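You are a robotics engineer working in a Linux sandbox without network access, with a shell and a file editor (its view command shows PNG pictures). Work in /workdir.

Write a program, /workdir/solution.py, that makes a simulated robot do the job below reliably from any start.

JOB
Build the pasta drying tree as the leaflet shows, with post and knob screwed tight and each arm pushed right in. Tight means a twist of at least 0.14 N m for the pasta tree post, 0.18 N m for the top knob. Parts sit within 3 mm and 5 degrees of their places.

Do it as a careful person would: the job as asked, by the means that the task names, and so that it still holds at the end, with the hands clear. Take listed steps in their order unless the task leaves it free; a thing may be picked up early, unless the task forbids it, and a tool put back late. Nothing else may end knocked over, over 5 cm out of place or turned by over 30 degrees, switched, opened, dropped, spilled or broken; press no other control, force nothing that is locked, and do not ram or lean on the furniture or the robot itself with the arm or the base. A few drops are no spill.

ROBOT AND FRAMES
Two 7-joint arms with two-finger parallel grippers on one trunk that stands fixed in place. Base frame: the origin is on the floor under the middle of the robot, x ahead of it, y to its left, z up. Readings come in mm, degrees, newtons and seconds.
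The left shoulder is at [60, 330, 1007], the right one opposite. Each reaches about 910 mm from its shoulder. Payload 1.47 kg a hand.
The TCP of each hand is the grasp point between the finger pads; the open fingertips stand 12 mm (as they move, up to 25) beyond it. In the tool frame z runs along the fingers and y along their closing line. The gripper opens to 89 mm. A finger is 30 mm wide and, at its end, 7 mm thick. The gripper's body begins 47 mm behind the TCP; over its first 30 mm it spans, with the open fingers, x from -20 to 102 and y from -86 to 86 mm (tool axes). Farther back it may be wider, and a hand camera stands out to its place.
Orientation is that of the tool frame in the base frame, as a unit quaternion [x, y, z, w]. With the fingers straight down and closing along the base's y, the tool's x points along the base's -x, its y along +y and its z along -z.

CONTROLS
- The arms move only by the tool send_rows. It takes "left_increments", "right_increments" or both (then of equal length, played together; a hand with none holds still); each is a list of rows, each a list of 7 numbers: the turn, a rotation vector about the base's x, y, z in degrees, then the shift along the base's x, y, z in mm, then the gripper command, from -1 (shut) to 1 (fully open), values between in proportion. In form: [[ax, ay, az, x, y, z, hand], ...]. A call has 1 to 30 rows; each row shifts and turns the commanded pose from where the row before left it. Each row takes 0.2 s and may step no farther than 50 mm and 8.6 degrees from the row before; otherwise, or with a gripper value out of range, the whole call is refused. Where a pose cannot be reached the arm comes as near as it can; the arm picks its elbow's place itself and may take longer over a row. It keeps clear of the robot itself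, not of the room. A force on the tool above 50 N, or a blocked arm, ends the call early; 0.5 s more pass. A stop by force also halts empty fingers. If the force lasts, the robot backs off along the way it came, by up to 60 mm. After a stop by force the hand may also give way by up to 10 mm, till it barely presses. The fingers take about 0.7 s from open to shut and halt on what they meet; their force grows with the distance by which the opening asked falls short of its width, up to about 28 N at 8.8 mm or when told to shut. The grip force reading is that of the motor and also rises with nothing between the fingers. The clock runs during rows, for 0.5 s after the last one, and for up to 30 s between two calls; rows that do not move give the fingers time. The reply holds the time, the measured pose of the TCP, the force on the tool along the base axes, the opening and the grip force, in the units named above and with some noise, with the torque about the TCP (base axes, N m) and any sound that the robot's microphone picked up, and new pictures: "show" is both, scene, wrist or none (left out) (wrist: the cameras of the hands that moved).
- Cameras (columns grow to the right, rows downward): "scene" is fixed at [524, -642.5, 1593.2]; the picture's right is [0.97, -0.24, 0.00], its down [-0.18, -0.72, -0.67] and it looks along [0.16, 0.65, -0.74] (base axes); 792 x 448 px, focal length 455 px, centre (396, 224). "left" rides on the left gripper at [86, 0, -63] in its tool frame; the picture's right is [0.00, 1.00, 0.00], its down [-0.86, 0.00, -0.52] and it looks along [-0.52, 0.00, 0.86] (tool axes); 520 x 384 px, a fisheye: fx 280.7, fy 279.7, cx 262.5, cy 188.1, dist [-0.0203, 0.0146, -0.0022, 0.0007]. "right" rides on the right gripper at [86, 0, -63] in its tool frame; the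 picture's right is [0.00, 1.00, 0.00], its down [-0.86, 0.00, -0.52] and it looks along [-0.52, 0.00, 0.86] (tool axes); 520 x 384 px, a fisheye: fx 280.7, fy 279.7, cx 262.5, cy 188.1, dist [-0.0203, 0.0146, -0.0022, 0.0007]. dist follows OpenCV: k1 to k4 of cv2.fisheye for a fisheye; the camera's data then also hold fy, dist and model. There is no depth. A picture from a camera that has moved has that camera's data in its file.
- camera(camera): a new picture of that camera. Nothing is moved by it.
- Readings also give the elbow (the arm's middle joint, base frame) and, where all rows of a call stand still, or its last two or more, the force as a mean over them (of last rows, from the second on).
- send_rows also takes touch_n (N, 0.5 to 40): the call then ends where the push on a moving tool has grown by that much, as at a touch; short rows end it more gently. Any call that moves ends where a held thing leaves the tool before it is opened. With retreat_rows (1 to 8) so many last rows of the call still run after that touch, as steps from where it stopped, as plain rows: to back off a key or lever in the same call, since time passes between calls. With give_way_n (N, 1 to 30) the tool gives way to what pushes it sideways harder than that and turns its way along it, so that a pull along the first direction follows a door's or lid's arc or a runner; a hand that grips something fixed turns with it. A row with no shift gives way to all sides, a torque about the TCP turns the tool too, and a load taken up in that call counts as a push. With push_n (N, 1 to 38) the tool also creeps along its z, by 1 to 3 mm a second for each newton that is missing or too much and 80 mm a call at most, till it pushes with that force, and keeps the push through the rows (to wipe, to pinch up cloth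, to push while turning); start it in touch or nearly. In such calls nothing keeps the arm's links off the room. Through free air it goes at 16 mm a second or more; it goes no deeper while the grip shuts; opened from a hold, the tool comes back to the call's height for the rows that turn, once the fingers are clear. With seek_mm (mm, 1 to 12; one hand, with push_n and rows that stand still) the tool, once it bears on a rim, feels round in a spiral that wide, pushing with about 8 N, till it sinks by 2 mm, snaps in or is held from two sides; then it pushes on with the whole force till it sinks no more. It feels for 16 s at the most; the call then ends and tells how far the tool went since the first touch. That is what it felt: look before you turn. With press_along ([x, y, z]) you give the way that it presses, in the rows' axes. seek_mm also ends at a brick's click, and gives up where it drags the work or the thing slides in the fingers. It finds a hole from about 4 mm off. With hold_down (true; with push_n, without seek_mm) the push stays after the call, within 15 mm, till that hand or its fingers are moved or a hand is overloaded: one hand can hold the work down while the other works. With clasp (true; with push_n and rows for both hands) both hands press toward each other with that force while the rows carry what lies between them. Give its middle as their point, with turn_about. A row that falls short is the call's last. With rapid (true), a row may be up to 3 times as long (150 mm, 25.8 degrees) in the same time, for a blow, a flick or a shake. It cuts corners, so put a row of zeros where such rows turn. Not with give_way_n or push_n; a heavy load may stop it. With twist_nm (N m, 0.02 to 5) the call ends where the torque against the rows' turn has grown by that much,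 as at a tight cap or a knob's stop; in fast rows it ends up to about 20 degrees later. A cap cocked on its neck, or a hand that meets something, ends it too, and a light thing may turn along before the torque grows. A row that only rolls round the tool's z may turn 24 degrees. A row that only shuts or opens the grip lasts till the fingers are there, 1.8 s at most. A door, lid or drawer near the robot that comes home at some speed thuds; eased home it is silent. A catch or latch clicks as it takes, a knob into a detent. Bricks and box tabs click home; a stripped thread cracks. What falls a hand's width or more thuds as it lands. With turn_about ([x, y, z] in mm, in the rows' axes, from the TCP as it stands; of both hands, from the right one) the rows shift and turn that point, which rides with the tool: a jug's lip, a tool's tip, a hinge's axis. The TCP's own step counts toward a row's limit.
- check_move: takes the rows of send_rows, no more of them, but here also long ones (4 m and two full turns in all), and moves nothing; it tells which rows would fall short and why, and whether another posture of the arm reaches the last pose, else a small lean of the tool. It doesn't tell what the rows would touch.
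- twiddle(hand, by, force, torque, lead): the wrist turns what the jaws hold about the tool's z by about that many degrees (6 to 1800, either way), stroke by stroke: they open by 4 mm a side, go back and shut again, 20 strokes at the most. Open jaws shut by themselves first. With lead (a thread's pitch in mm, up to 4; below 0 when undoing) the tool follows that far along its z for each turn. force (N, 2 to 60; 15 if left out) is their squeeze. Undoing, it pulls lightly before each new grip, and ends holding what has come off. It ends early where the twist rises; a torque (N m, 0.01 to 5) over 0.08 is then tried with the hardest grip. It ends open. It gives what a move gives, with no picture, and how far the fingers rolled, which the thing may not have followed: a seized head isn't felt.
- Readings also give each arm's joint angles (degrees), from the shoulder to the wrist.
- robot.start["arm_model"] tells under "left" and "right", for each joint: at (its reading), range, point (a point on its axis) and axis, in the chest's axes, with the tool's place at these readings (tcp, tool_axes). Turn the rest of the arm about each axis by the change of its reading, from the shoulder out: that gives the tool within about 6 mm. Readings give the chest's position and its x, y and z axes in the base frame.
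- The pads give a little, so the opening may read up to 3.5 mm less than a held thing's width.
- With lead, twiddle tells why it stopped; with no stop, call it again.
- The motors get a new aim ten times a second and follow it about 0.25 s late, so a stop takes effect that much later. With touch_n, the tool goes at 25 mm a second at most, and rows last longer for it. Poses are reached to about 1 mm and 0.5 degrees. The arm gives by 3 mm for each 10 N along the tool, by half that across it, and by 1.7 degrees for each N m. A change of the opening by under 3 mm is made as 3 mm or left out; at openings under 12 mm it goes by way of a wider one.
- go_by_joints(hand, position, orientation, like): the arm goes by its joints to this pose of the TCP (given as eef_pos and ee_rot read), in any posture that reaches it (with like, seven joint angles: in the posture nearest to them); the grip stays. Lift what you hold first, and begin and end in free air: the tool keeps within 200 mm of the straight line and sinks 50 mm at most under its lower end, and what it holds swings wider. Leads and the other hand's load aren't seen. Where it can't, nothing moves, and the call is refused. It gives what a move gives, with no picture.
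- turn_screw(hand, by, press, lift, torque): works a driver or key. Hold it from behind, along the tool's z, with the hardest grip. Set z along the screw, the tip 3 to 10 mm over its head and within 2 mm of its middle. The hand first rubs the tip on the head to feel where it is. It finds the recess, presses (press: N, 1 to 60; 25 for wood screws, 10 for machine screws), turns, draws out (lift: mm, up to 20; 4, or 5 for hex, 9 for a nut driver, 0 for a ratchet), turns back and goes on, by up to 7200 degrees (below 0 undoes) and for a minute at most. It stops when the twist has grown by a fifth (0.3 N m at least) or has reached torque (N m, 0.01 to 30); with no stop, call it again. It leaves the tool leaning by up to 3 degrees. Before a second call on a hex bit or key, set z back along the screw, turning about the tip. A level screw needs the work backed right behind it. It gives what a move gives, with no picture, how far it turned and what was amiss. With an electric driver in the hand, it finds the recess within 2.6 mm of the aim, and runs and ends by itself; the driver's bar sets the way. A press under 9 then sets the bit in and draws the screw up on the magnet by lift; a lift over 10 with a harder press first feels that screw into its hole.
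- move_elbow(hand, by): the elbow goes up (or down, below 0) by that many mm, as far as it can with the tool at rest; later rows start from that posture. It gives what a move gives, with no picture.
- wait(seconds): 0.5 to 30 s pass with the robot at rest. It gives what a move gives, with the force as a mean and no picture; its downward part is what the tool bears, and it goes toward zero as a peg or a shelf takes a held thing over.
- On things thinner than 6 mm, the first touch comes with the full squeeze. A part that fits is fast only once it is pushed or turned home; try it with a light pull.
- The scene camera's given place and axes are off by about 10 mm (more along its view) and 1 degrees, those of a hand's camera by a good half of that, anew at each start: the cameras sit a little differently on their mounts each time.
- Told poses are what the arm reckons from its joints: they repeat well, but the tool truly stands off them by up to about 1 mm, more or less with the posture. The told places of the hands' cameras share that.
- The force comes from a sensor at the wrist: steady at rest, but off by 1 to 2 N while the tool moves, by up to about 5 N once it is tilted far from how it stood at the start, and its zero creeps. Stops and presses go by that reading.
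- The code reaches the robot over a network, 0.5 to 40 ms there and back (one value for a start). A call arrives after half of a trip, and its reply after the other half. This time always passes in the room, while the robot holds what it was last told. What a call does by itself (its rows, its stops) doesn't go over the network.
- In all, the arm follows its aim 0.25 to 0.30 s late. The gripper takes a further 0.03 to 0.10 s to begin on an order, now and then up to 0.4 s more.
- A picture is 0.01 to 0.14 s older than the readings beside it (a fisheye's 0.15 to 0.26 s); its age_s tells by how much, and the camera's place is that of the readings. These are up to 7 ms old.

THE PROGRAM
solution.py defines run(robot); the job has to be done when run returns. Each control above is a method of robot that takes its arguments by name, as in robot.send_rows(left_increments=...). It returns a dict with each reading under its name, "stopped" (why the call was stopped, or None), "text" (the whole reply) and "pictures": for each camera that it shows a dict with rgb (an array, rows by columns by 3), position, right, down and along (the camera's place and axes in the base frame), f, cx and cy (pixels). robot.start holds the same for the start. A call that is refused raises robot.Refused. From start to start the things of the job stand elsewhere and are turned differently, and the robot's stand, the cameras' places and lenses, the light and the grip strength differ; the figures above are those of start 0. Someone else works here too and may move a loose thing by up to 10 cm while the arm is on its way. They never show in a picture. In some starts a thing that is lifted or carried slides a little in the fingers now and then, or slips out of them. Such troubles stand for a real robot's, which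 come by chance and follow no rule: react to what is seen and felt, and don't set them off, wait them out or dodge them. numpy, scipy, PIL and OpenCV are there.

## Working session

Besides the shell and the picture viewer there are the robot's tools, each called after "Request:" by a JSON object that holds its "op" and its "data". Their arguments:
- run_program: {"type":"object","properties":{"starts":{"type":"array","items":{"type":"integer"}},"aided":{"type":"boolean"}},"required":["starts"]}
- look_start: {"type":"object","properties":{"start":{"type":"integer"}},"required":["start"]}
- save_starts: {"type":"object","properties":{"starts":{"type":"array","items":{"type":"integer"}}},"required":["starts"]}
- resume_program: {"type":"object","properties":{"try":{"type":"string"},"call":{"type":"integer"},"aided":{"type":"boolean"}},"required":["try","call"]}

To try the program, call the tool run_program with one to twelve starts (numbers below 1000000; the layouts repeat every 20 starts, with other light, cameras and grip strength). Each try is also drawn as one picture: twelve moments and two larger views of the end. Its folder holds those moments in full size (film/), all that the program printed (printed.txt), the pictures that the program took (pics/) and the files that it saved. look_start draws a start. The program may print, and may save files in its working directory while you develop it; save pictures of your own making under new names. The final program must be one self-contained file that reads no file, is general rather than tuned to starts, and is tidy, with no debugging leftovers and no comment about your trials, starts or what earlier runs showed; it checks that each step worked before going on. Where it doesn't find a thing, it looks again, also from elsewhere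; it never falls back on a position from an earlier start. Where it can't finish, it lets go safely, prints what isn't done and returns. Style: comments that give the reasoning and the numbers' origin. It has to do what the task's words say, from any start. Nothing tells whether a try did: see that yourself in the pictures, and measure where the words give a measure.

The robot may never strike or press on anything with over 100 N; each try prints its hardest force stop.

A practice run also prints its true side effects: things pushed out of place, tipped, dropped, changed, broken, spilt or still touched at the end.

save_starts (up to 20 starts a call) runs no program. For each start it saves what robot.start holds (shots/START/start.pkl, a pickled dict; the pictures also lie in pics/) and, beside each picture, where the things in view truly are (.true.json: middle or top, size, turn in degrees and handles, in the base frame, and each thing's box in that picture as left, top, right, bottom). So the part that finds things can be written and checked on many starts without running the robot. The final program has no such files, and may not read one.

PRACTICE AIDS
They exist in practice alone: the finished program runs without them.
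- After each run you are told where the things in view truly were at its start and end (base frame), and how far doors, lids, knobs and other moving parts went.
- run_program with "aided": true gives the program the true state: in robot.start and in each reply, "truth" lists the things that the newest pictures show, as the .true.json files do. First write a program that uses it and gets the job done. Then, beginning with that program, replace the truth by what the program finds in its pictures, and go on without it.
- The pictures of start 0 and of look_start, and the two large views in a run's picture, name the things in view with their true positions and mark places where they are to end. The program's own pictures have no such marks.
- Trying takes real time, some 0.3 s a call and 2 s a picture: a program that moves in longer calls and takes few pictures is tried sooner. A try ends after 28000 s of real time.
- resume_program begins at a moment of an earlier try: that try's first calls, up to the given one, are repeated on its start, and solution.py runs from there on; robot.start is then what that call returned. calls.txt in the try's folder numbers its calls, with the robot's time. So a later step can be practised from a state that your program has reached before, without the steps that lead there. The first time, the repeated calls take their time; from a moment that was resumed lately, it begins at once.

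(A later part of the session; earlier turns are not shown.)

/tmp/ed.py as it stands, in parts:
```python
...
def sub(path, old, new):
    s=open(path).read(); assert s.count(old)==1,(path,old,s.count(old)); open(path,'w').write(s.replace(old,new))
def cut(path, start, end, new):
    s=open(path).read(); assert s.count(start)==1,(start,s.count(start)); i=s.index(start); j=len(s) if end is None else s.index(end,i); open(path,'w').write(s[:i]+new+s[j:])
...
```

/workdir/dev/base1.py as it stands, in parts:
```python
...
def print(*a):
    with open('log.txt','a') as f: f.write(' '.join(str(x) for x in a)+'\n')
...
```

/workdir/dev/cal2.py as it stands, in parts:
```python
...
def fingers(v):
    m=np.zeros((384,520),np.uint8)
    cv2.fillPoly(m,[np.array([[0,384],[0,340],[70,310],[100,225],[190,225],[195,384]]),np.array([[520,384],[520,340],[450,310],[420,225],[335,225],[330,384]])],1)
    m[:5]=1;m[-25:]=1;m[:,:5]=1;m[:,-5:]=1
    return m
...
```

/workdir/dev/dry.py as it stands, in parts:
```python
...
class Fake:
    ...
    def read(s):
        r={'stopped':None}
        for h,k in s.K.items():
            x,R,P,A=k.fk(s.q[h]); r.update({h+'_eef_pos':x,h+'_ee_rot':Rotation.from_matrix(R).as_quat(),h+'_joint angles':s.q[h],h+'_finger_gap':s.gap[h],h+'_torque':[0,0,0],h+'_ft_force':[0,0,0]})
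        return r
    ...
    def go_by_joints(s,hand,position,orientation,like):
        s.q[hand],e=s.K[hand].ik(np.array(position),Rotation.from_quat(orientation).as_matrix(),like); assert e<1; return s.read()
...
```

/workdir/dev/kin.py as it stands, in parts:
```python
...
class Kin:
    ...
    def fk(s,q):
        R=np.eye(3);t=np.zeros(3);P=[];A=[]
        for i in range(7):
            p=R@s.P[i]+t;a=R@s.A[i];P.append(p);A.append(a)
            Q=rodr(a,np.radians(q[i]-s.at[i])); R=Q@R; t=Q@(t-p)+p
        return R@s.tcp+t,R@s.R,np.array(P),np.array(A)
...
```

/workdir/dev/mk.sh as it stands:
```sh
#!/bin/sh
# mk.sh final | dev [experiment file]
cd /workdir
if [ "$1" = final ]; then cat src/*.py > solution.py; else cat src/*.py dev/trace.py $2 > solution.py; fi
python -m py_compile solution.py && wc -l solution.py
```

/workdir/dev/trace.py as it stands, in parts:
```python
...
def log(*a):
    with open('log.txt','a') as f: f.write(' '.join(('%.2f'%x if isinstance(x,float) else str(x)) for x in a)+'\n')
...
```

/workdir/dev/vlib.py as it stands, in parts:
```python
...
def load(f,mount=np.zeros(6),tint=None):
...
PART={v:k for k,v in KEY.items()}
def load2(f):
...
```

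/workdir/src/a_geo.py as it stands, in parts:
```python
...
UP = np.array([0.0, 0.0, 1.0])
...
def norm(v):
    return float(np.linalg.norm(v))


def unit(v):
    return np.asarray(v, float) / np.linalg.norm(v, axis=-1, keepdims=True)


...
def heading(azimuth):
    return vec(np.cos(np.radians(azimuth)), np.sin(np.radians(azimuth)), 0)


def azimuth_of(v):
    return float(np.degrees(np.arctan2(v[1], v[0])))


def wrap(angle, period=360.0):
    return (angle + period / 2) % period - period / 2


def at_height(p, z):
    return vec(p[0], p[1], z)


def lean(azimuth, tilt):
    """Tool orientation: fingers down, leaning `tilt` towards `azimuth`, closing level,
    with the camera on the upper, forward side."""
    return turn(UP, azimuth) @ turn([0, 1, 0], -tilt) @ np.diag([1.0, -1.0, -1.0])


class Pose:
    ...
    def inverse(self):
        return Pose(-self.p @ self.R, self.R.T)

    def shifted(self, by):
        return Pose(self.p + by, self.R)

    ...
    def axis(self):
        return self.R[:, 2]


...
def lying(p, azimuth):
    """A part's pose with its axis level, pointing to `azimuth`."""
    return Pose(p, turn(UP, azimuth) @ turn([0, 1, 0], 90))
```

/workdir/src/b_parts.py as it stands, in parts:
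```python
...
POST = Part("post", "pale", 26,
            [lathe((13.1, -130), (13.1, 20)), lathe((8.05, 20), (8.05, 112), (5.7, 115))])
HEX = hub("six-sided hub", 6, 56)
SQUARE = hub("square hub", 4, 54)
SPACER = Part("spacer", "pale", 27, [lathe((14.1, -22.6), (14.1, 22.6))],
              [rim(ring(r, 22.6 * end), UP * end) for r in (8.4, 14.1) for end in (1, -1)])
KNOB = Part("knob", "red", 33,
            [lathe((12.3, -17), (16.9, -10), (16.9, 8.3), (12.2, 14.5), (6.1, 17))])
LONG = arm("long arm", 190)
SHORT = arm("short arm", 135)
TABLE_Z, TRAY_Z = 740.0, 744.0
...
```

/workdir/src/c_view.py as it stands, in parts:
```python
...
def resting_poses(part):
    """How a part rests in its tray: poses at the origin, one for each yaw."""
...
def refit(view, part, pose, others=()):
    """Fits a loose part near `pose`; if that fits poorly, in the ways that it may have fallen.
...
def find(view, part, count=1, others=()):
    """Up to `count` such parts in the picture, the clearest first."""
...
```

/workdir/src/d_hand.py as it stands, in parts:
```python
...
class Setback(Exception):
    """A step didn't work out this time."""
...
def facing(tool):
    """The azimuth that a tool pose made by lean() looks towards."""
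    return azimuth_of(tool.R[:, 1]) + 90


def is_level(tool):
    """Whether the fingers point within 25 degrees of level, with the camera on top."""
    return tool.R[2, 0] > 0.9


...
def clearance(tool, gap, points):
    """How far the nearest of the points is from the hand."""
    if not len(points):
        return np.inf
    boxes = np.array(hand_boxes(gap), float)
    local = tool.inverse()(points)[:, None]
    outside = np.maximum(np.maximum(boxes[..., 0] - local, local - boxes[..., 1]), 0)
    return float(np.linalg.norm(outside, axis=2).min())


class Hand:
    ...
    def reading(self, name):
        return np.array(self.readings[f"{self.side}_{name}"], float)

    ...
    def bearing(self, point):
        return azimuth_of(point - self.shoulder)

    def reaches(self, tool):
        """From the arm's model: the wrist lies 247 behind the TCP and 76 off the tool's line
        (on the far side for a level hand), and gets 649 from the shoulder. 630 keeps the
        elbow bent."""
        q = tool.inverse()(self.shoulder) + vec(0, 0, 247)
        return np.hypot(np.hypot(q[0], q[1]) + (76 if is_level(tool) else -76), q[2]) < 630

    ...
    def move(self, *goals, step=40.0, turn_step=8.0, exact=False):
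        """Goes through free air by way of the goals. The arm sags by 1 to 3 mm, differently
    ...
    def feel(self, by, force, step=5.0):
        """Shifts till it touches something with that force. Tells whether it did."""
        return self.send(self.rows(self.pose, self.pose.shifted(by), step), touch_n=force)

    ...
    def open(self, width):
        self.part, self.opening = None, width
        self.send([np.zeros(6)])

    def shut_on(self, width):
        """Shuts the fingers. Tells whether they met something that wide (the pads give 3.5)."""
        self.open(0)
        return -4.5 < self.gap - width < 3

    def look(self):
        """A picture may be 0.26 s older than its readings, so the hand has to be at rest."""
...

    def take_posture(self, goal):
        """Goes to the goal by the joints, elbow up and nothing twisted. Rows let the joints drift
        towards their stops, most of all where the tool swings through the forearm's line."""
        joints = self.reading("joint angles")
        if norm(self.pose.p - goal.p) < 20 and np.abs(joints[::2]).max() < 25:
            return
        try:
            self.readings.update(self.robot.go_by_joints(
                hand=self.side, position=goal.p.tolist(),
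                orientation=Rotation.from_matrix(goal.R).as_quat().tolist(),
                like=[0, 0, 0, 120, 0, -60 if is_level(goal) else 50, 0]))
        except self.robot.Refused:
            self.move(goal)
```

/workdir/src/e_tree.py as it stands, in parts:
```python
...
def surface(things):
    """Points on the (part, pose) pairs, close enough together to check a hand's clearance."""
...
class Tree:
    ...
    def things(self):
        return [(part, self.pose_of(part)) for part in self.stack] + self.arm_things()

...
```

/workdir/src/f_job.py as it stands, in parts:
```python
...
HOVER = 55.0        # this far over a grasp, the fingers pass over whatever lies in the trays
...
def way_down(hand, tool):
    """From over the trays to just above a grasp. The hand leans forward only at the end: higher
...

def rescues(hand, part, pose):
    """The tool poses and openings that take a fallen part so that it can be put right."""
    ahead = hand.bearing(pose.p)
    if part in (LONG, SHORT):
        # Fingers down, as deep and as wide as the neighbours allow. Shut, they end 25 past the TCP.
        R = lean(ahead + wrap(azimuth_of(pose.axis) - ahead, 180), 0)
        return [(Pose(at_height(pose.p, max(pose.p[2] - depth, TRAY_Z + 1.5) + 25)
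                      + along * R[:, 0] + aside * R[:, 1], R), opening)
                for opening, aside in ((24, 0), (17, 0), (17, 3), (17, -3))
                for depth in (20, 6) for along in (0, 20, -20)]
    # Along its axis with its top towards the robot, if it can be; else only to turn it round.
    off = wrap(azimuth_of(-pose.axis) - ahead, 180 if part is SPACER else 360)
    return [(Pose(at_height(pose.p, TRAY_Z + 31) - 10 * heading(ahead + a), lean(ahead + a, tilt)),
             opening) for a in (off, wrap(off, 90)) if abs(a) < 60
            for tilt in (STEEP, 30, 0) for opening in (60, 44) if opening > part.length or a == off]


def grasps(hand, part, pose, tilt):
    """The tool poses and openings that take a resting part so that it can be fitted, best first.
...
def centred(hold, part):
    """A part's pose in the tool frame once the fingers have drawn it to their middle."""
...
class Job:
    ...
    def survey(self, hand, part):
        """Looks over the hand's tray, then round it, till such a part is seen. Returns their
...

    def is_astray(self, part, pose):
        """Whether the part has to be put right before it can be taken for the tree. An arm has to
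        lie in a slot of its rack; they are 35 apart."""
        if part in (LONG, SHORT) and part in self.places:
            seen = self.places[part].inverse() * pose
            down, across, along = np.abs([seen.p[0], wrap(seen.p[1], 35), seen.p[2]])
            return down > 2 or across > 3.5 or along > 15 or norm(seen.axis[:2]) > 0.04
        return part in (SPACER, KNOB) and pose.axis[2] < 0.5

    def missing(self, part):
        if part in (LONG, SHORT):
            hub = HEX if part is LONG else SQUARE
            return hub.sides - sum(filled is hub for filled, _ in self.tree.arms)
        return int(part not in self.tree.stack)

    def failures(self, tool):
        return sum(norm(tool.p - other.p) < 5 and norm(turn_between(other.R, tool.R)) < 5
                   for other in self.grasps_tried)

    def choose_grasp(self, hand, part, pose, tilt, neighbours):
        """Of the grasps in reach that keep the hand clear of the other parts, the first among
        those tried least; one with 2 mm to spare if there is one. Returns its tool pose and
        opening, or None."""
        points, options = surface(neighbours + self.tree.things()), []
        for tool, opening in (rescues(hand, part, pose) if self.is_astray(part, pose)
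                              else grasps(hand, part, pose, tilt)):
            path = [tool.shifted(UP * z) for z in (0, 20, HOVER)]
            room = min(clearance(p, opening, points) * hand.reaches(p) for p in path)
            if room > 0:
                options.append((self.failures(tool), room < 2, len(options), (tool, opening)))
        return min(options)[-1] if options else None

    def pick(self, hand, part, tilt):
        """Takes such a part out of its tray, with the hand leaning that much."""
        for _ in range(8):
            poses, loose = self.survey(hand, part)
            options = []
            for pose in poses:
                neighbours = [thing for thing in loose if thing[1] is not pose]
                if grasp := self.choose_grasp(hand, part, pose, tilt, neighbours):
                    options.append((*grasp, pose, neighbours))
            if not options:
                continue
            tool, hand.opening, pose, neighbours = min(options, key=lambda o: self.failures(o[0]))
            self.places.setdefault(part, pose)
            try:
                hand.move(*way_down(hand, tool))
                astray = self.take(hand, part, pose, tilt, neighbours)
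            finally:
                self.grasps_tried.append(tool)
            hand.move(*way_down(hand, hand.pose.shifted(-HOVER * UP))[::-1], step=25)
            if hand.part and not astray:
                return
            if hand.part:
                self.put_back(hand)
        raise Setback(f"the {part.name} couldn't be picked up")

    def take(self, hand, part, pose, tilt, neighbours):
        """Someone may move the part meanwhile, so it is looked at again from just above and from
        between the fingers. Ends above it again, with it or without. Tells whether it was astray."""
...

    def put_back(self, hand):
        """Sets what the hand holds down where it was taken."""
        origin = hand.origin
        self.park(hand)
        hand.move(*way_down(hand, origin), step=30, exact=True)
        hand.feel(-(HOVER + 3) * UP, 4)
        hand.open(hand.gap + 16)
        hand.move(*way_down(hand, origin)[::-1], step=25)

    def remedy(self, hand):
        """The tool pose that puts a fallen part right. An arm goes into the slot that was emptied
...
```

```bash
cd /workdir && awk '/STEP screw post/{p=1} /STEP place_tree/{p=0} p' runs/041_start9/log.txt | grep -E "STEP|genexpr|stroke.open|TRUE|SETBACK|shut_on" | awk '/shut_on/{s=$0; sub(/.*az/,"az",s); split(s,a," "); match($0,/Tz[-0-9.]+/); printf "%s %s -> ", a[1], substr($0,RSTART,RLENGTH); next} /genexpr/{s=$0; sub(/.*az/,"az",s); split(s,a," "); match($0,/Tz[-0-9.]+/); printf "[%s %s%s] ", a[1], substr($0,RSTART,RLENGTH), ($0~/STOP/?" S":""); next} /stroke.open/{match($0,/Tz[-0-9.]+/); print "free", substr($0,RSTART,RLENGTH); next} {print}' | cut -c1-150
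```

```text
== STEP screw post call 100 t 135.20
   TRUE foot [716  64 761] y-103 t0; post [716  64 903] y-78 t0;
az38.2 Tz-0.11 -> [az-2.0 Tz-0.10] [az-35.1 Tz-0.05 S] free Tz-0.02
   TRUE foot [716  64 761] y-103 t0; post [716  64 903] y-152 t0;
az38.0 Tz-0.11 -> [az-1.9 Tz-0.09] [az-35.8 Tz-0.02 S] free Tz-0.01
az37.9 Tz-0.12 -> [az-2.0 Tz-0.10] [az-33.5 Tz-0.02 S] free Tz0.00
az38.0 Tz-0.10 -> [az-2.0 Tz-0.08] [az-38.9 Tz0.03 S] free Tz0.01
   TRUE foot [716  64 761] y-103 t0; post [716  64 902] y-13 t0;
az38.2 Tz-0.14 -> [az0.7 Tz-0.10 S] free Tz-0.11
az37.8 Tz-0.14 -> [az-1.8 Tz-0.08] [az-38.6 Tz0.00 S] free Tz0.01
az38.2 Tz-0.14 -> [az0.3 Tz-0.07 S] free Tz-0.09
   TRUE foot [716  64 761] y-103 t0; post [716  64 902] y-165 t0;
az38.0 Tz-0.12 -> [az-1.8 Tz-0.08] [az-41.9 Tz0.04] [az-81.6 Tz0.06] free Tz0.05
az38.2 Tz-0.13 -> [az-1.5 Tz-0.07] [az-41.8 Tz0.04] [az-81.6 Tz0.06] free Tz0.04
az38.2 Tz-0.11 -> [az-0.1 Tz-0.10 S] free Tz-0.10
   TRUE foot [716  64 761] y-103 t0; post [716  64 901] y-82 t0;
az37.8 Tz-0.13 -> [az3.6 Tz-0.13 S] free Tz-0.10
az37.6 Tz-0.11 -> [az-2.0 Tz-0.07 S] free Tz-0.07
az38.0 Tz-0.11 -> [az-2.2 Tz-0.08 S] free Tz-0.07
   TRUE foot [716  65 761] y-103 t0; post [716  65 900] y164 t0;
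az37.9 Tz-0.12 -> [az0.1 Tz-0.10 S] free Tz-0.10
az37.7 Tz-0.12 -> [az7.4 Tz-0.07 S] free Tz-0.10
az37.7 Tz-0.12 -> [az-1.9 Tz-0.10 S] free Tz-0.08
   TRUE foot [716  65 761] y-102 t0; post [716  65 900] y56 t0;
az37.9 Tz-0.09 -> [az-2.1 Tz-0.05 S] free Tz-0.06
az38.1 Tz-0.10 -> [az-1.8 Tz-0.07 S] free Tz-0.07
   TRUE foot [716  65 761] y-102 t0; post [716  65 900] y-24 t0;
az-1.8 Tz-0.40 -> [az-21.3 Tz-0.27 S] free Tz-0.26
   TRUE foot [716  64 761] y-102 t0; post [716  64 899] y-43 t0;
az-2.1 Tz-0.47 -> [az-13.0 Tz-0.34 S] free Tz-0.34
az-1.9 Tz-0.43 -> [az-19.1 Tz-0.28 S] free Tz-0.30
az-2.1 Tz-0.46 -> [az-16.7 Tz-0.33 S] free Tz-0.33
   TRUE foot [716  64 761] y-102 t0; post [716  64 899] y-86 t0;
az-2.1 Tz-0.48 -> [az-13.7 Tz-0.33 S] free Tz-0.35
az-2.0 Tz-0.47 -> [az-12.7 Tz-0.38 S] free Tz-0.33
az-1.7 Tz-0.46 -> [az-16.3 Tz-0.31 S] free Tz-0.32
   TRUE foot [716  64 761] y-102 t0; post [716  64 899] y-121 t0;
az-2.2 Tz-0.48 -> [az-13.0 Tz-0.35 S] free Tz-0.33
az-2.1 Tz-0.49 -> [az-15.9 Tz-0.32 S] free Tz-0.34
az-1.8 Tz-0.48 -> [az-15.7 Tz-0.32 S] free Tz-0.29
   TRUE foot [716  64 761] y-103 t0; post [716  64 899] y-161 t0;
az-2.1 Tz-0.52 -> [az-10.7 Tz-0.37 S] free Tz-0.34
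az-1.8 Tz-0.47 -> [az-15.1 Tz-0.36 S] free Tz-0.29
az-2.0 Tz-0.46 -> [az-15.4 Tz-0.34 S] free Tz-0.35
   TRUE foot [716  64 761] y-103 t0; post [716  64 899] y164 t0;
az-2.3 Tz-0.47 -> [az-17.8 Tz-0.33 S] free Tz-0.30
az-2.0 Tz-0.47 -> [az-13.3 Tz-0.33 S] free Tz-0.38
az-2.0 Tz-0.48 -> [az-16.9 Tz-0.34 S] free Tz-0.32
   TRUE foot [716  64 761] y-103 t0; post [716  64 899] y123 t0;
az-2.3 Tz-0.51 -> [az-12.8 Tz-0.39 S] free Tz-0.37
az-2.0 Tz-0.43 -> [az-17.3 Tz-0.27 S] free Tz-0.30
SETBACK the post isn't tight and right down
== STEP screw post call 460 t 622.20
   TRUE foot [716  64 761] y-103 t0; post [716  64 899] y97 t0;
az38.0 Tz-0.11 -> [az-1.7 Tz-0.07] [az-37.7 Tz0.02 S] free Tz0.01
   TRUE foot [716  64 761] y-103 t0; post [716  64 898] y21 t0;
az38.0 Tz-0.08 -> [az-1.7 Tz-0.06] [az-37.0 Tz-0.05 S] free Tz0.02
az37.8 Tz-0.11 -> [az25.3 Tz-0.21 S] free Tz-0.12
az38.0 Tz-0.09 -> [az34.1 Tz-0.14 S] free Tz-0.12
   TRUE foot [716  66 761] y-102 t0; post [716  66 898] y-67 t0;
az-2.3 Tz-0.45 -> [az-7.3 Tz-0.41 S] free Tz-0.41
   TRUE foot [716  66 761] y-102 t0; post [716  66 898] y-68 t0;
az-2.2 Tz-0.44 -> [az-4.8 Tz-0.51 S] free Tz-0.44
   TRUE foot [716  66 761] y-102 t0; post [716  66 898] y-69 t0;
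```

```bash
cd /workdir && grep "posture \[" runs/039_*/log.txt runs/041_*/log.txt | python -c "
import sys,re
for l in sys.stdin:
    m=re.findall(r'\[([^\]]*)\]',l); j=[int(x) for x in m[1].split()]
    if max(abs(x) for x in j[::2])>45: print(l.strip()[5:150])
" | uniq | head -40; ls shots | head -3
```

```text
041_start0/log.txt:   posture [ 134   22 -151  128   27   44  -30] [ 135   22 -151  128   27   44  -31] [ 540.4 -420.2 1085.1] dt 0.70 None
041_start10/log.txt:   posture [  35    9  -58   91 -157  -56  150] [  35    9  -58   91 -157  -56  150] [ 540.1 -419.6 1085.5] dt 0.80 None
041_start2/log.txt:   posture [  20    7  -41   90 -161  -55  153] [  21    6  -41   91 -162  -54  154] [ 540.  -420.  1086.2] dt 0.80 None
041_start2/log.txt:   posture [  56   82 -123   87  -94  -94  175] [  47   41 -103   97 -113  -77  120] [ 540.1 -420.1 1085.4] dt 1.70 None
041_start2/log.txt:   posture [  57   84 -125   89  -93  -94  175] [  46   43 -105   97 -111  -79  119] [ 540.  -419.7 1084.3] dt 1.90 None
041_start2/log.txt:   posture [  56   85 -125   89  -92  -94  175] [  47   43 -105   97 -111  -79  119] [ 540.3 -419.9 1085.6] dt 1.80 None
041_start2/log.txt:   posture [  56   85 -125   89  -92  -94  175] [  47   42 -104   97 -112  -77  119] [ 539.2 -420.9 1085.6] dt 1.90 None
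041_start2/log.txt:   posture [  49   34  -98   95 -121  -71  124] [  50   33  -99   96 -121  -70  124] [ 538.1 -421.  1084.5] dt 1.50 None
041_start2/log.txt:   posture [  57   85 -125   89  -93  -94  175] [  47   43 -105   97 -111  -79  119] [ 541.  -419.8 1085. ] dt 1.80 None
041_start2/log.txt:   posture [  56   85 -125   89  -92  -95  175] [  47   42 -104   97 -112  -78  119] [ 540.2 -419.9 1084.5] dt 1.80 None
041_start2/log.txt:   posture [  56   85 -125   89  -92  -94  175] [  47   43 -105   97 -111  -79  119] [ 540.9 -419.1 1085.1] dt 1.60 None
041_start2/log.txt:   posture [  50   32  -97   95 -123  -69  126] [  49   32  -97   95 -123  -69  126] [ 539.6 -420.9 1085.6] dt 0.80 None
041_start2/log.txt:   posture [  56   84 -124   88  -93  -95  175] [  47   42 -104   97 -112  -78  120] [ 540.7 -418.3 1084.6] dt 1.80 None
041_start2/log.txt:   posture [  57   85 -125   90  -92  -94  175] [  47   42 -104   97 -112  -78  120] [ 540.3 -418.5 1085.1] dt 1.50 None
041_start2/log.txt:   posture [  56   84 -125   89  -92  -94  175] [  47   43 -105   98 -111  -78  118] [ 539.9 -418.8 1085. ] dt 1.60 None
041_start2/log.txt:   posture [  49   29  -95   94 -126  -68  128] [  50   29  -95   95 -126  -67  127] [ 539.8 -420.7 1084.8] dt 1.60 None
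041_start2/log.txt:   posture [  56   84 -124   88  -93  -95  175] [  47   42 -103   96 -112  -78  119] [ 539.8 -419.7 1084.9] dt 1.60 None
041_start2/log.txt:   posture [  56   85 -125   90  -92  -94  175] [  47   42 -104   97 -112  -78  119] [ 539.5 -418.7 1085.8] dt 1.60 None
041_start2/log.txt:   posture [  56   83 -124   88  -93  -95  175] [  47   42 -104   97 -112  -78  119] [ 539.3 -420.9 1085.3] dt 1.90 None
041_start2/log.txt:   posture [  49   37 -100   96 -118  -73  123] [  49   36 -101   96 -118  -73  123] [ 539.  -420.1 1085.4] dt 1.60 None
041_start2/log.txt:   posture [  56   85 -125   89  -92  -94  175] [  47   43 -105   97 -110  -79  118] [ 539.8 -419.2 1085.3] dt 1.60 None
041_start2/log.txt:   posture [  56   84 -125   89  -93  -94  175] [  46   43 -104   97 -111  -79  119] [ 540.7 -419.2 1084.5] dt 1.80 None
041_start2/log.txt:   posture [  56   85 -125   89  -93  -94  175] [  48   42 -104   97 -112  -77  119] [ 540.5 -419.5 1084.8] dt 2.50 None
041_start6/log.txt:   posture [ 120   26 -140  127   35   47  -37] [ 120   26 -140  127   35   47  -37] [ 539.9 -420.7 1084.9] dt 0.70 None
041_start8/log.txt:   posture [ 134   22 -151  128   27   44  -30] [ 134   22 -151  128   27   44  -31] [ 540.5 -420.  1084.9] dt 0.80 None
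0
1
10
```

```bash
cd /workdir && cat > /tmp/k.py <<'E'
exec(open('dev/vlib.py').read()); exec(open('dev/kin.py').read())
st=pickle.load(open('shots/0/start.pkl','rb'))
for h,s in (('left',1),('right',-1)):
    K=Kin(st,h); print(K.rng.tolist())
    for q4 in (100,105,110,115):
        p,R,P,A=K.fk([8*s,0,0,q4,0,0,0]); print(h,q4,p,np.degrees(np.arccos(-R[2,2])),facing(Pose(p,R)),R[2,0])
K=Kin(st,'right')
goal=np.array([-8,0,0,110,0,0,0.])
for q0 in ([134,22,-151,128,27,44,-30],[20,7,-41,90,-161,-55,153],[47,42,-104,97,-112,-78,119]):
    q0=np.array(q0,float); a=K.fk(q0)[0]; b=K.fk(goal)[0]; d=unit(b-a)
    X=np.array([K.fk(q0+(goal-q0)*u)[0] for u in np.linspace(0,1,21)])
    print(np.linalg.norm(np.cross(X-a,d),axis=1).max(),X[:,2].min()-min(a[2],b[2]),X[:,1].min(),X[:,1].max())
E
python /tmp/k.py
```

```text
[[-175.0, 175.0], [-116.0, 118.0], [-175.0, 175.0], [-3.0, 181.0], [-175.0, 175.0], [-95.0, 178.0], [-175.0, 175.0]]
left 100 [ 713.17  238.2  1348.7 ] 80.00635478411503 -8.004305145308209 0.9848269988628002
left 105 [ 715.09  237.92 1295.61] 75.00635478441964 -8.004957497020825 0.9659545189462324
left 110 [ 712.42  238.3  1242.56] 70.00635478475904 -8.005592456265802 0.9397305418898079
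left 115 [ 705.19  239.32 1189.94] 65.00635478514171 -8.006205190619838 0.906354647993395
[[-175.0, 175.0], [-116.0, 118.0], [-175.0, 175.0], [-3.0, 181.0], [-175.0, 175.0], [-95.0, 178.0], [-175.0, 175.0]]
right 100 [ 713.18 -422.06 1348.78] 79.99887485808829 -8.01116238891099 0.9848043385073979
right 105 [ 715.11 -422.33 1295.69] 74.99887487656679 -8.011626903448345 0.9659207400820489
right 110 [ 712.45 -421.96 1242.63] 69.9988748961352 -8.012043816654156 0.9396859015903527
right 115 [ 705.22 -420.94 1190.01] 64.99887491720112 -8.012409955567392 0.906299485994262
121.9193719272818 -57.85999686449168 -450.2915993783509 -421.9557097999741
132.4663508926172 0.0 -421.9557097999741 -291.2946382821473
75.59187220429477 -4.927250188898597 -478.93036342257665 -417.28521877789416
```

```bash
cd /workdir && cat > dev/t18.py <<'E'
# room and reach of the rescue grasps after the drops of run 041
exec(open('dev/vlib.py').read()); exec(open('src/f_job.py').read())
import re
class R_: start={}
for s in range(12):
  t=open(f'runs/041_start{s}/log.txt').read()
  for name,n in re.findall(r'DROP (spacer|knob) h\d+\n(?:.*\n)*?LOOK (\d+)_survey',t):
    v=load2(f'runs/041_start{s}/{n}'); part=PART[name]; job=Job(R_); job.tree=v.tree; h=job.right
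    loose=[(k,p) for k in (HEX,SQUARE,SPACER,KNOB,SHORT) if job.missing(k) for p in find(v,k,job.missing(k),v.tree.things())]
    P=[p for k,p in loose if k is part]
    if not P: print(s,name,'not found'); continue
    pose=P[0]; nb=[x for x in loose if x[1] is not pose]
    if not job.is_astray(part,pose):
        if (s,name)!=(1,'knob'): continue
        pose,_=refit(load2(f'runs/041_start{s}/%03d'%(int(n)+1)),part,pose)
    pts=surface(nb+v.tree.things())
    print(s,name,pose.p,'az %d'%azimuth_of(pose.axis),'ahead %d'%h.bearing(pose.p),' '.join('%d/%d/%d:%s'%(wrap(facing(t)-h.bearing(pose.p)),round(np.degrees(np.arccos(min(1,-t.axis[2])))),o,'%.0f'%min(clearance(t.shifted(UP*z),o,pts) for z in (0,20,HOVER)) if h.reaches(t.shifted(HOVER*UP)) and h.reaches(t) else 'far') for t,o in rescues(h,part,pose)))
E
python dev/t18.py
```

```text
0 spacer [ 835.36 -114.19  757.5 ] az -3 ahead 15 -18/58/60:8 -18/58/44:10 -18/30/60:24 -18/30/44:24 -18/0/60:far -18/0/44:far -18/58/60:8 -18/58/44:10 -18/30/60:24 -18/30/44:24 -18/0/60:far -18/0/44:far
1 spacer [ 819.95 -212.55  757.5 ] az 52 ahead 8 43/58/60:0 43/58/44:0 43/30/60:0 43/30/44:2 43/0/60:far 43/0/44:far 43/58/60:0 43/58/44:0 43/30/60:0 43/30/44:2 43/0/60:far 43/0/44:far
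1 knob [ 767.26 -327.79  760.5 ] az 27 ahead 0 27/58/60:0 27/58/44:0 27/30/60:0 27/30/44:0 27/0/60:0 27/0/44:0
3 spacer [ 787.44 -195.77  757.5 ] az 94 ahead 10 -5/58/60:0 -5/30/60:0 -5/0/60:far
4 spacer [ 826.04 -167.1   757.5 ] az -2 ahead 12 -14/58/60:0 -14/58/44:0 -14/30/60:0 -14/30/44:2 -14/0/60:far -14/0/44:far -14/58/60:0 -14/58/44:0 -14/30/60:0 -14/30/44:2 -14/0/60:far -14/0/44:far
5 spacer [ 746.77 -191.26  757.5 ] az -151 ahead 11 17/58/60:0 17/58/44:0 17/30/60:0 17/30/44:0 17/0/60:0 17/0/44:0 17/58/60:0 17/58/44:0 17/30/60:0 17/30/44:0 17/0/60:0 17/0/44:0
7 spacer [ 770.73 -273.24  757.5 ] az 77 ahead 4 -17/58/60:0 -17/30/60:0 -17/0/60:far
8 spacer not found
9 spacer [ 793.08 -177.13  757.5 ] az -157 ahead 11 10/58/60:0 10/58/44:0 10/30/60:0 10/30/44:0 10/0/60:far 10/0/44:far 10/58/60:0 10/58/44:0 10/30/60:0 10/30/44:0 10/0/60:far 10/0/44:far
10 spacer [ 834.07 -163.16  757.5 ] az -16 ahead 12 -28/58/60:8 -28/58/44:8 -28/30/60:33 -28/30/44:36 -28/0/60:far -28/0/44:far -28/58/60:8 -28/58/44:8 -28/30/60:33 -28/30/44:36 -28/0/60:far -28/0/44:far
```

```bash
cd /workdir && mkdir -p old/src_v8 && cp src/*.py old/src_v8/ && cat > /tmp/e.py <<'E'
exec(open('/tmp/ed.py').read())
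sub(D,'''    """How far the nearest of the points is from the hand."""''','''    """How far the nearest of the points is from the hand; below 0 if it lies inside."""''')
sub(D,'''    outside = np.maximum(np.maximum(boxes[..., 0] - local, local - boxes[..., 1]), 0)
    return float(np.linalg.norm(outside, axis=2).min())''','''    beyond = np.maximum(boxes[..., 0] - local, local - boxes[..., 1])
    return float((norm(np.maximum(beyond, 0), axis=2) + np.minimum(beyond.max(2), 0)).min())''')
sub(F,'''    return [(Pose(at_height(pose.p, TRAY_Z + 31) - 10 * heading(ahead + a), lean(ahead + a, tilt)),
             opening) for a in (off, wrap(off, 90)) if abs(a) < 60
            for tilt in (STEEP, 30, 0) for opening in (60, 44) if opening > part.length or a == off]
''','''    return [(Pose(at_height(pose.p, TRAY_Z + z) - back * heading(ahead + a), lean(ahead + a, tilt)),
             (part.width if abs(wrap(a - off, 180)) < 1 else part.length) + spare)
            for a in (off, wrap(off, 90)) if abs(a) < 60 for tilt in (STEEP, 30, 12)
            for z, back in ((31, 10), (36, 0), (36, 18)) for spare in (16, 7)]
''')
cut(F,'''    def is_astray(self, part, pose):''','''    def missing(self, part):''','''    def is_astray(self, part, pose):
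        """Whether the part has to be put right before it can be taken for the tree. An arm has to
        lie level in a slot of its rack; they are 35 apart."""
        if part not in (LONG, SHORT):
            return part in (SPACER, KNOB) and pose.axis[2] < 0.5
        seen = self.places.get(part, lying(pose.p, azimuth_of(pose.axis))).inverse() * pose
        return (abs(pose.p[2] - resting_poses(part)[0].p[2]) > 2
                or abs(wrap(seen.p[1], 35)) > 3.5 or norm(seen.axis[:2]) > 0.04)

''')
cut(F,'''    def choose_grasp(self, hand, part, pose, tilt, neighbours):''','''    def put_back(self, hand):''','''    def choose_grasp(self, hand, part, pose, tilt, neighbours):
        """The best grasp that is in reach and clear of the tree, as (cost, tool pose, opening), or
        None. Each earlier try counts against it, and each mm less than 2 from the other loose
        parts. They are light, so as a last resort a finger may nudge one."""
        loose, tree, options = surface(neighbours), surface(self.tree.things()), []
        astray = self.is_astray(part, pose)
        for tool, gap in rescues(hand, part, pose) if astray else grasps(hand, part, pose, tilt):
            path = [tool.shifted(UP * z) for z in (0, 20, HOVER)]
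            room = min(clearance(p, gap, loose) for p in path)
            if room > -4 and all(hand.reaches(p) and clearance(p, gap, tree) > 0 for p in path):
                options.append((self.failures(tool) + max(2 - room, 0) + 2 * astray, tool, gap))
        return min(options, key=lambda option: option[0], default=None)

    def pick(self, hand, part, tilt):
        """Takes such a part out of its tray, with the hand leaning that much. One that is astray
        is left till last, when there is room round it."""
        for _ in range(8):
            poses, loose = self.survey(hand, part)
            options = []
            for pose in poses:
                neighbours = [thing for thing in loose if thing[1] is not pose]
                if grasp := self.choose_grasp(hand, part, pose, tilt, neighbours):
                    options.append((*grasp, pose, neighbours))
            if not options:
                continue
            _, tool, hand.opening, pose, neighbours = min(options, key=lambda option: option[0])
            try:
                hand.move(*way_down(hand, tool))
                astray = self.take(hand, part, pose, tilt, neighbours)
            finally:
                self.grasps_tried.append(tool)
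            hand.move(*way_down(hand, hand.pose.shifted(-HOVER * UP))[::-1], step=25)
            if hand.part and not astray:
                return
            if hand.part:
                self.put_back(hand)
        raise Setback(f"the {part.name} couldn't be picked up")

    def take(self, hand, part, pose, tilt, neighbours):
        """Someone may move the part meanwhile, so it is looked at again from just above and from
        between the fingers. Ends above it again, with it or without. Tells whether it was astray."""
        pose, score = refit(hand.look(), part, pose)
        astray = self.is_astray(part, pose)
        grasp = score > 0.55 and self.choose_grasp(hand, part, pose, tilt, neighbours)
        if not grasp:
            return astray
        _, tool, hand.opening = grasp
        hand.move(tool.shifted(HOVER * UP), exact=True)
        if not hand.feel(-HOVER * UP, 4):
            hand.move(tool, exact=True)
            seen, score = (pose, 1) if astray else refit(hand.look(), part, pose)
            if score > 0.45 and norm(seen.p - pose.p) < 3:
                hold = centred(hand.pose.inverse() * seen, part)
                if hand.shut_on(part.width) or astray and abs(hand.gap - part.length) < 4:
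                    self.places.setdefault(part, seen)
                    hand.part, hand.hold = part, hold
                    hand.origin = self.remedy(hand) if astray else hand.pose
                else:
                    hand.open(grasp[2])
        hand.move(tool.shifted(HOVER * UP), step=12)
        return astray

''')
cut(D,'''    def take_posture(self, goal):''',None if False else '''            self.move(goal)
''','''    def go_by_joints(self, goal, like):
        try:
            self.readings.update(self.robot.go_by_joints(
                hand=self.side, position=goal.p.tolist(),
                orientation=Rotation.from_matrix(goal.R).as_quat().tolist(), like=like))
        except self.robot.Refused:
''')
E
cat /tmp/ed.py; grep -n "^norm\|def norm\|norm =" src/a_geo.py; grep -n "def surface" -A14 src/*.py
```

```text
import re
def sub(path, old, new):
    s=open(path).read(); assert s.count(old)==1,(path,old,s.count(old)); open(path,'w').write(s.replace(old,new))
def cut(path, start, end, new):
    s=open(path).read(); assert s.count(start)==1,(start,s.count(start)); i=s.index(start); j=len(s) if end is None else s.index(end,i); open(path,'w').write(s[:i]+new+s[j:])
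E='/workdir/src/e_tree.py'; F='/workdir/src/f_job.py'; D='/workdir/src/d_hand.py'; C='/workdir/src/c_view.py'
19:def norm(v):
src/e_tree.py:7:def surface(things):
src/e_tree.py-8-    """Points on the (part, pose) pairs, close enough together to check a hand's clearance."""
src/e_tree.py-9-    points = [np.empty((0, 3))]
src/e_tree.py-10-    for part, pose in things:
src/e_tree.py-11-        for solid in part.solids:
src/e_tree.py-12-            low, high = solid[:, 2].min(), solid[:, 2].max()
src/e_tree.py-13-            if part.sides:
src/e_tree.py-14-                base = solid[:part.sides]
src/e_tree.py-15-                solid = np.vstack(np.linspace(base, np.roll(base, 1, axis=0), 8, endpoint=False))
src/e_tree.py-16-            else:
src/e_tree.py-17-                radius = np.linalg.norm(solid[:, :2], axis=1).max()
src/e_tree.py-18-                solid = ring(radius, 0, int(8 + radius))
src/e_tree.py-19-            heights = np.linspace(low, high, int((high - low) / 8) + 2)
src/e_tree.py-20-            points += [pose(solid * [1, 1, 0] + z * UP) for z in heights]
src/e_tree.py-21-    return np.vstack(points)
```

```bash
cd /workdir && cat > /tmp/e.py <<'E'
exec(open('/tmp/ed.py').read())
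sub(D,'''    """How far the nearest of the points is from the hand."""''','''    """How far the nearest of the points is from the hand; below 0 if it lies inside."""''')
sub(D,'''    outside = np.maximum(np.maximum(boxes[..., 0] - local, local - boxes[..., 1]), 0)
    return float(np.linalg.norm(outside, axis=2).min())''','''    beyond = np.maximum(boxes[..., 0] - local, local - boxes[..., 1])
    outside, inside = np.linalg.norm(np.maximum(beyond, 0), axis=2), np.minimum(beyond.max(2), 0)
    return float((outside + inside).min())''')
cut(F,'''def rescues(hand, part, pose):''','''    ahead = hand.bearing(pose.p)
    if part is POST: ''','''Grasp = namedtuple("Grasp", "cost tool opening is_rescue")


def has_fallen(part, pose):
    """Whether an arm lies off its rack or aslant, or the spacer or the knob on its side."""
    if part in (LONG, SHORT):
        return abs(pose.p[2] - resting_poses(part)[0].p[2]) > 2 or abs(pose.axis[2]) > 0.03
    return part in (SPACER, KNOB) and pose.axis[2] < 0.5


def rescues(hand, part, pose):
    """The tool poses and openings that take a part, however it lies, to put it right."""
    ahead = hand.bearing(pose.p)
    if part in (LONG, SHORT):
        # Fingers down, as deep and as wide as the neighbours allow. Shut, they end 25 past the TCP.
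        R = lean(ahead + wrap(azimuth_of(pose.axis) - ahead, 180), 0)
        return [(Pose(at_height(pose.p, max(pose.p[2] - depth, TRAY_Z + 1.5) + 25)
                      + along * R[:, 0] + aside * R[:, 1], R), opening)
                for opening, aside in ((24, 0), (17, 0), (17, 3), (17, -3))
                for depth in (20, 6) for along in (0, 20, -20)]
    if not has_fallen(part, pose):
        return []
    # Along its axis with its top towards the robot, if it can be; else only to turn it round.
    off = wrap(azimuth_of(-pose.axis) - ahead, 180 if part is SPACER else 360)
    return [(Pose(at_height(pose.p, TRAY_Z + z) - back * heading(ahead + a), lean(ahead + a, tilt)),
             (part.width if abs(wrap(a - off, 180)) < 1 else part.length) + spare)
            for a in (off, wrap(off, 90)) if abs(a) < 60 for tilt in (STEEP, 30, 12)
            for z, back in ((31, 10), (36, 0), (36, 18)) for spare in (20, 8)]


def grasps(hand, part, pose, tilt):
    """The tool poses and openings that take a resting part so that it can be fitted, best first.
    The TCP lies over the part's middle so that the fingertips keep 2 mm off the tray."""
    if has_fallen(part, pose):
        return []
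''')
cut(F,'''    def is_astray(self, part, pose):''','''    def missing(self, part):''','')
cut(F,'''    def choose_grasp(self, hand, part, pose, tilt, neighbours):''','''    def put_back(self, hand):''','''    def choose_grasp(self, hand, part, pose, tilt, neighbours):
        """The cheapest grasp that is in reach and clear of the tree, or None. Each earlier try
        counts against it, and each mm less than 2 from the other loose parts: they are light, so
        as a last resort a finger may nudge one. A rescue can wait till the rack is emptier."""
        loose, tree, options = surface(neighbours), surface(self.tree.things()), []
        for is_rescue in (False, True):
            for tool, gap in rescues(hand, part, pose) if is_rescue else grasps(hand, part, pose, tilt):
                path = [tool.shifted(UP * z) for z in (0, 20, HOVER)]
                room = min(clearance(p, gap, loose) for p in path)
                if room > -4 and all(hand.reaches(p) and clearance(p, gap, tree) > 0 for p in path):
                    cost = self.failures(tool) + max(2 - room, 0) + 2.5 * is_rescue
                    options.append(Grasp(cost, tool, gap, is_rescue))
            if any(option.cost < 2.5 for option in options):
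                break
        return min(options, key=lambda option: option.cost, default=None)

    def pick(self, hand, part, tilt):
        """Takes such a part out of its tray, with the hand leaning that much."""
        for _ in range(8):
            poses, loose = self.survey(hand, part)
            options = []
            for pose in poses:
                neighbours = [thing for thing in loose if thing[1] is not pose]
                if grasp := self.choose_grasp(hand, part, pose, tilt, neighbours):
                    options.append((grasp, pose, neighbours))
            if not options:
                continue
            grasp, pose, neighbours = min(options, key=lambda option: option[0].cost)
            hand.opening = grasp.opening
            try:
                hand.move(*way_down(hand, grasp.tool))
                grasp = self.take(hand, part, pose, tilt, neighbours) or grasp
            finally:
                self.grasps_tried.append(grasp.tool)
            hand.move(*way_down(hand, hand.pose.shifted(-HOVER * UP))[::-1], step=25)
            if hand.part and not grasp.is_rescue:
                return
            if hand.part:
                self.put_back(hand)
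        raise Setback(f"the {part.name} couldn't be picked up")

    def take(self, hand, part, pose, tilt, neighbours):
        """Someone may move the part meanwhile, so it is looked at again from just above and from
        between the fingers. Ends above it again, with it or without. Returns the grasp tried."""
        pose, score = refit(hand.look(), part, pose)
        grasp = score > 0.55 and self.choose_grasp(hand, part, pose, tilt, neighbours)
        if not grasp:
            return None
        hand.opening = grasp.opening
        hand.move(grasp.tool.shifted(HOVER * UP), exact=True)
        if not hand.feel(-HOVER * UP, 4):
            hand.move(grasp.tool, exact=True)
            seen, score = (pose, 1) if grasp.is_rescue else refit(hand.look(), part, pose)
            if score > 0.45 and norm(seen.p - pose.p) < 3:
                hold = centred(hand.pose.inverse() * seen, part)
                if hand.shut_on(part.width) or grasp.is_rescue and abs(hand.gap - part.length) < 4:
                    self.places.setdefault(part, seen)
                    hand.part, hand.hold = part, hold
                    hand.origin = self.remedy(hand) if grasp.is_rescue else hand.pose
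                else:
                    hand.open(grasp.opening)
        hand.move(grasp.tool.shifted(HOVER * UP), step=12)
        return grasp

''')
cut(D,'''    def take_posture(self, goal):''',None,'''    def go_by_joints(self, goal, wrist):
        """Elbow up and nothing twisted, with the wrist bent by about that much."""
        try:
            self.readings.update(self.robot.go_by_joints(
                hand=self.side, position=goal.p.tolist(),
                orientation=Rotation.from_matrix(goal.R).as_quat().tolist(),
                like=[0, 0, 0, 120, 0, wrist, 0]))
        except self.robot.Refused:
            self.move(goal)

    def take_posture(self, goal):
        """Goes to the goal with the arm untwisted. Rows let the joints drift towards their stops,
        most of all where the tool swings through the forearm's line."""
        def twist():
            return np.abs(self.reading("joint angles")[::2]).max()

        wrist = -60 if is_level(goal) else 50
        if norm(self.pose.p - goal.p) > 20 or twist() > 25:
            self.go_by_joints(goal, wrist)
        if twist() > 90:
            # From the arm's model: here shoulder and wrist are straight, so they can spin back.
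            self.go_by_joints(Pose([695, 419 * self.sign, 1138], lean(8 * self.sign, 60)), 0)
            self.go_by_joints(goal, wrist)


''')
E
python /tmp/e.py; sed -i 's/for q4 in (100,105,110,115)/for q4 in (115,120)/; s/8\*s,0/-8*abs(s)*-1*-s,0/; s/-8,0,0,110/-8,0,0,120/' /tmp/k.py; python /tmp/k.py; sed -i 's/job.is_astray(/has_fallen(/; s/for t,o in rescues(h,part,pose)))/for t,o in [job.choose_grasp(h,part,pose,35,nb)[1:3]]) if job.choose_grasp(h,part,pose,35,nb) else None)/' dev/t18.py; python dev/t18.py; tail -c 300 src/d_hand.py | cat -A | tail -5; head -5 src/e_tree.py
```

```text
[[-175.0, 175.0], [-116.0, 118.0], [-175.0, 175.0], [-3.0, 181.0], [-175.0, 175.0], [-95.0, 178.0], [-175.0, 175.0]]
left 115 [ 705.17  420.64 1189.94] 65.0063547851417 7.993794809380162 0.9063546479933952
left 120 [ 693.42  418.98 1138.17] 60.00635478557876 7.993208963195514 0.8660808479624612
[[-175.0, 175.0], [-116.0, 118.0], [-175.0, 175.0], [-3.0, 181.0], [-175.0, 175.0], [-95.0, 178.0], [-175.0, 175.0]]
right 115 [ 705.27 -239.6  1190.01] 64.9988749172011 7.987590044432579 0.906299485994262
right 120 [ 693.53 -241.25 1138.22] 59.998874940279016 7.987277466349894 0.8660155840757326
128.46677259440304 -99.97224301828976 -453.6116431591537 -419.2884012756632
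147.87984997322022 0.0 -420.6714349379306 -291.0402017349646
62.958684008215556 -9.838912456172693 -482.04419091705216 -419.2884012756632
0 spacer [ 835.36 -114.19  757.5 ] az -3 ahead 15 -18/58/47:10
1 spacer [ 819.95 -212.55  757.5 ] az 52 ahead 8 43/58/35:2
1 knob [ 767.26 -327.79  760.5 ] az 27 ahead 0 27/58/53:2
3 spacer [ 787.44 -195.77  757.5 ] az 94 ahead 10 -5/58/53:3
4 spacer [ 826.04 -167.1   757.5 ] az -2 ahead 12 -14/30/35:4
5 spacer [ 746.77 -191.26  757.5 ] az -151 ahead 11 17/58/47:4
7 spacer [ 770.73 -273.24  757.5 ] az 77 ahead 4 -17/30/53:2
8 spacer not found
9 spacer [ 793.08 -177.13  757.5 ] az -157 ahead 11 10/58/47:6
10 spacer [ 834.07 -163.16  757.5 ] az -16 ahead 12 -28/58/47:8
            # From the arm's model: here shoulder and wrist are straight, so they can spin back.$
            self.go_by_joints(Pose([695, 419 * self.sign, 1138], lean(8 * self.sign, 60)), 0)$
            self.go_by_joints(goal, wrist)$
$
$
# ---------------------------------------------------------------- the tree so far

ARM_OF = {HEX: LONG, SQUARE: SHORT}
SEAT = 10.5     # an arm that is right in ends this far from the tree's axis
```

```bash
cd /workdir && sed -i 's/for q4 in (115,120)/for q4 in (100,)/; s/-8,0,0,120/-8,0,0,100/' /tmp/k.py; python /tmp/k.py; cat dev/res.py; grep -n "posture \[" runs/041_start8/log.txt | awk -F'[][]' '{split($4,a," "); if (a[1]>90||a[1]<-90) print}' ; grep -n "posture \[" runs/041_start10/log.txt | grep -- -157
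```

```text
[[-175.0, 175.0], [-116.0, 118.0], [-175.0, 175.0], [-3.0, 181.0], [-175.0, 175.0], [-95.0, 178.0], [-175.0, 175.0]]
left 100 [ 713.15  421.76 1348.7 ] 80.00635478411502 7.99569485469182 0.9848269988627996
[[-175.0, 175.0], [-116.0, 118.0], [-175.0, 175.0], [-3.0, 181.0], [-175.0, 175.0], [-95.0, 178.0], [-175.0, 175.0]]
right 100 [ 713.23 -238.48 1348.78] 79.99887485808829 7.988837611088982 0.9848043385073982
122.85551325625846 -22.910016063307467 -445.9621427688448 -422.05755355339454
131.22398224014827 0.0 -422.05755355339454 -290.86946832869785
102.38866724193906 -2.3801043223834313 -473.7006918708508 -412.9681664950959
# res.py run look-number experiment.py : dev build that resumes with the program's state at that look (or state call number: sNNN)
import sys,glob,pickle,subprocess
run,n,exp=sys.argv[1:4]
S=sorted(glob.glob(f'runs/{run}/state_*.pk'))
if n[0]=='s':
    d=pickle.load(open(f'runs/{run}/state_%04d.pk'%int(n[1:]),'rb')); d['held']=None
else:
    d=pickle.load(open(S[0],'rb')); l=pickle.load(open(glob.glob(f'runs/{run}/{n}_*.pkl')[0],'rb'))
    d.update(l['tree']); d['held']=l['held'] and (l['side'],*l['held']); d['n']=int(n)
    d['mounts']=[(m,t,0 if l['held'] and l['side']==h else l['last'][h+'_finger_gap']) for (m,t,o),h in zip(d['mounts'],('left','right'))]
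    print([x.strip() for x in open(f'runs/{run}/log.txt') if x.startswith('LOOK '+n)])
open('/tmp/exp.py','w').write('STATE=%r\n'%pickle.dumps(d)+open(exp).read())
subprocess.run(['dev/mk.sh','dev','/tmp/exp.py'])
629:   posture [ 134   22 -151  128   27   44  -30] [ 134   22 -151  128   27   44  -31] [ 540.5 -420.  1084.9] dt 0.80 None
621:   posture [  35    9  -58   91 -157  -56  150] [  35    9  -58   91 -157  -56  150] [ 540.1 -419.6 1085.5] dt 0.80 None
```

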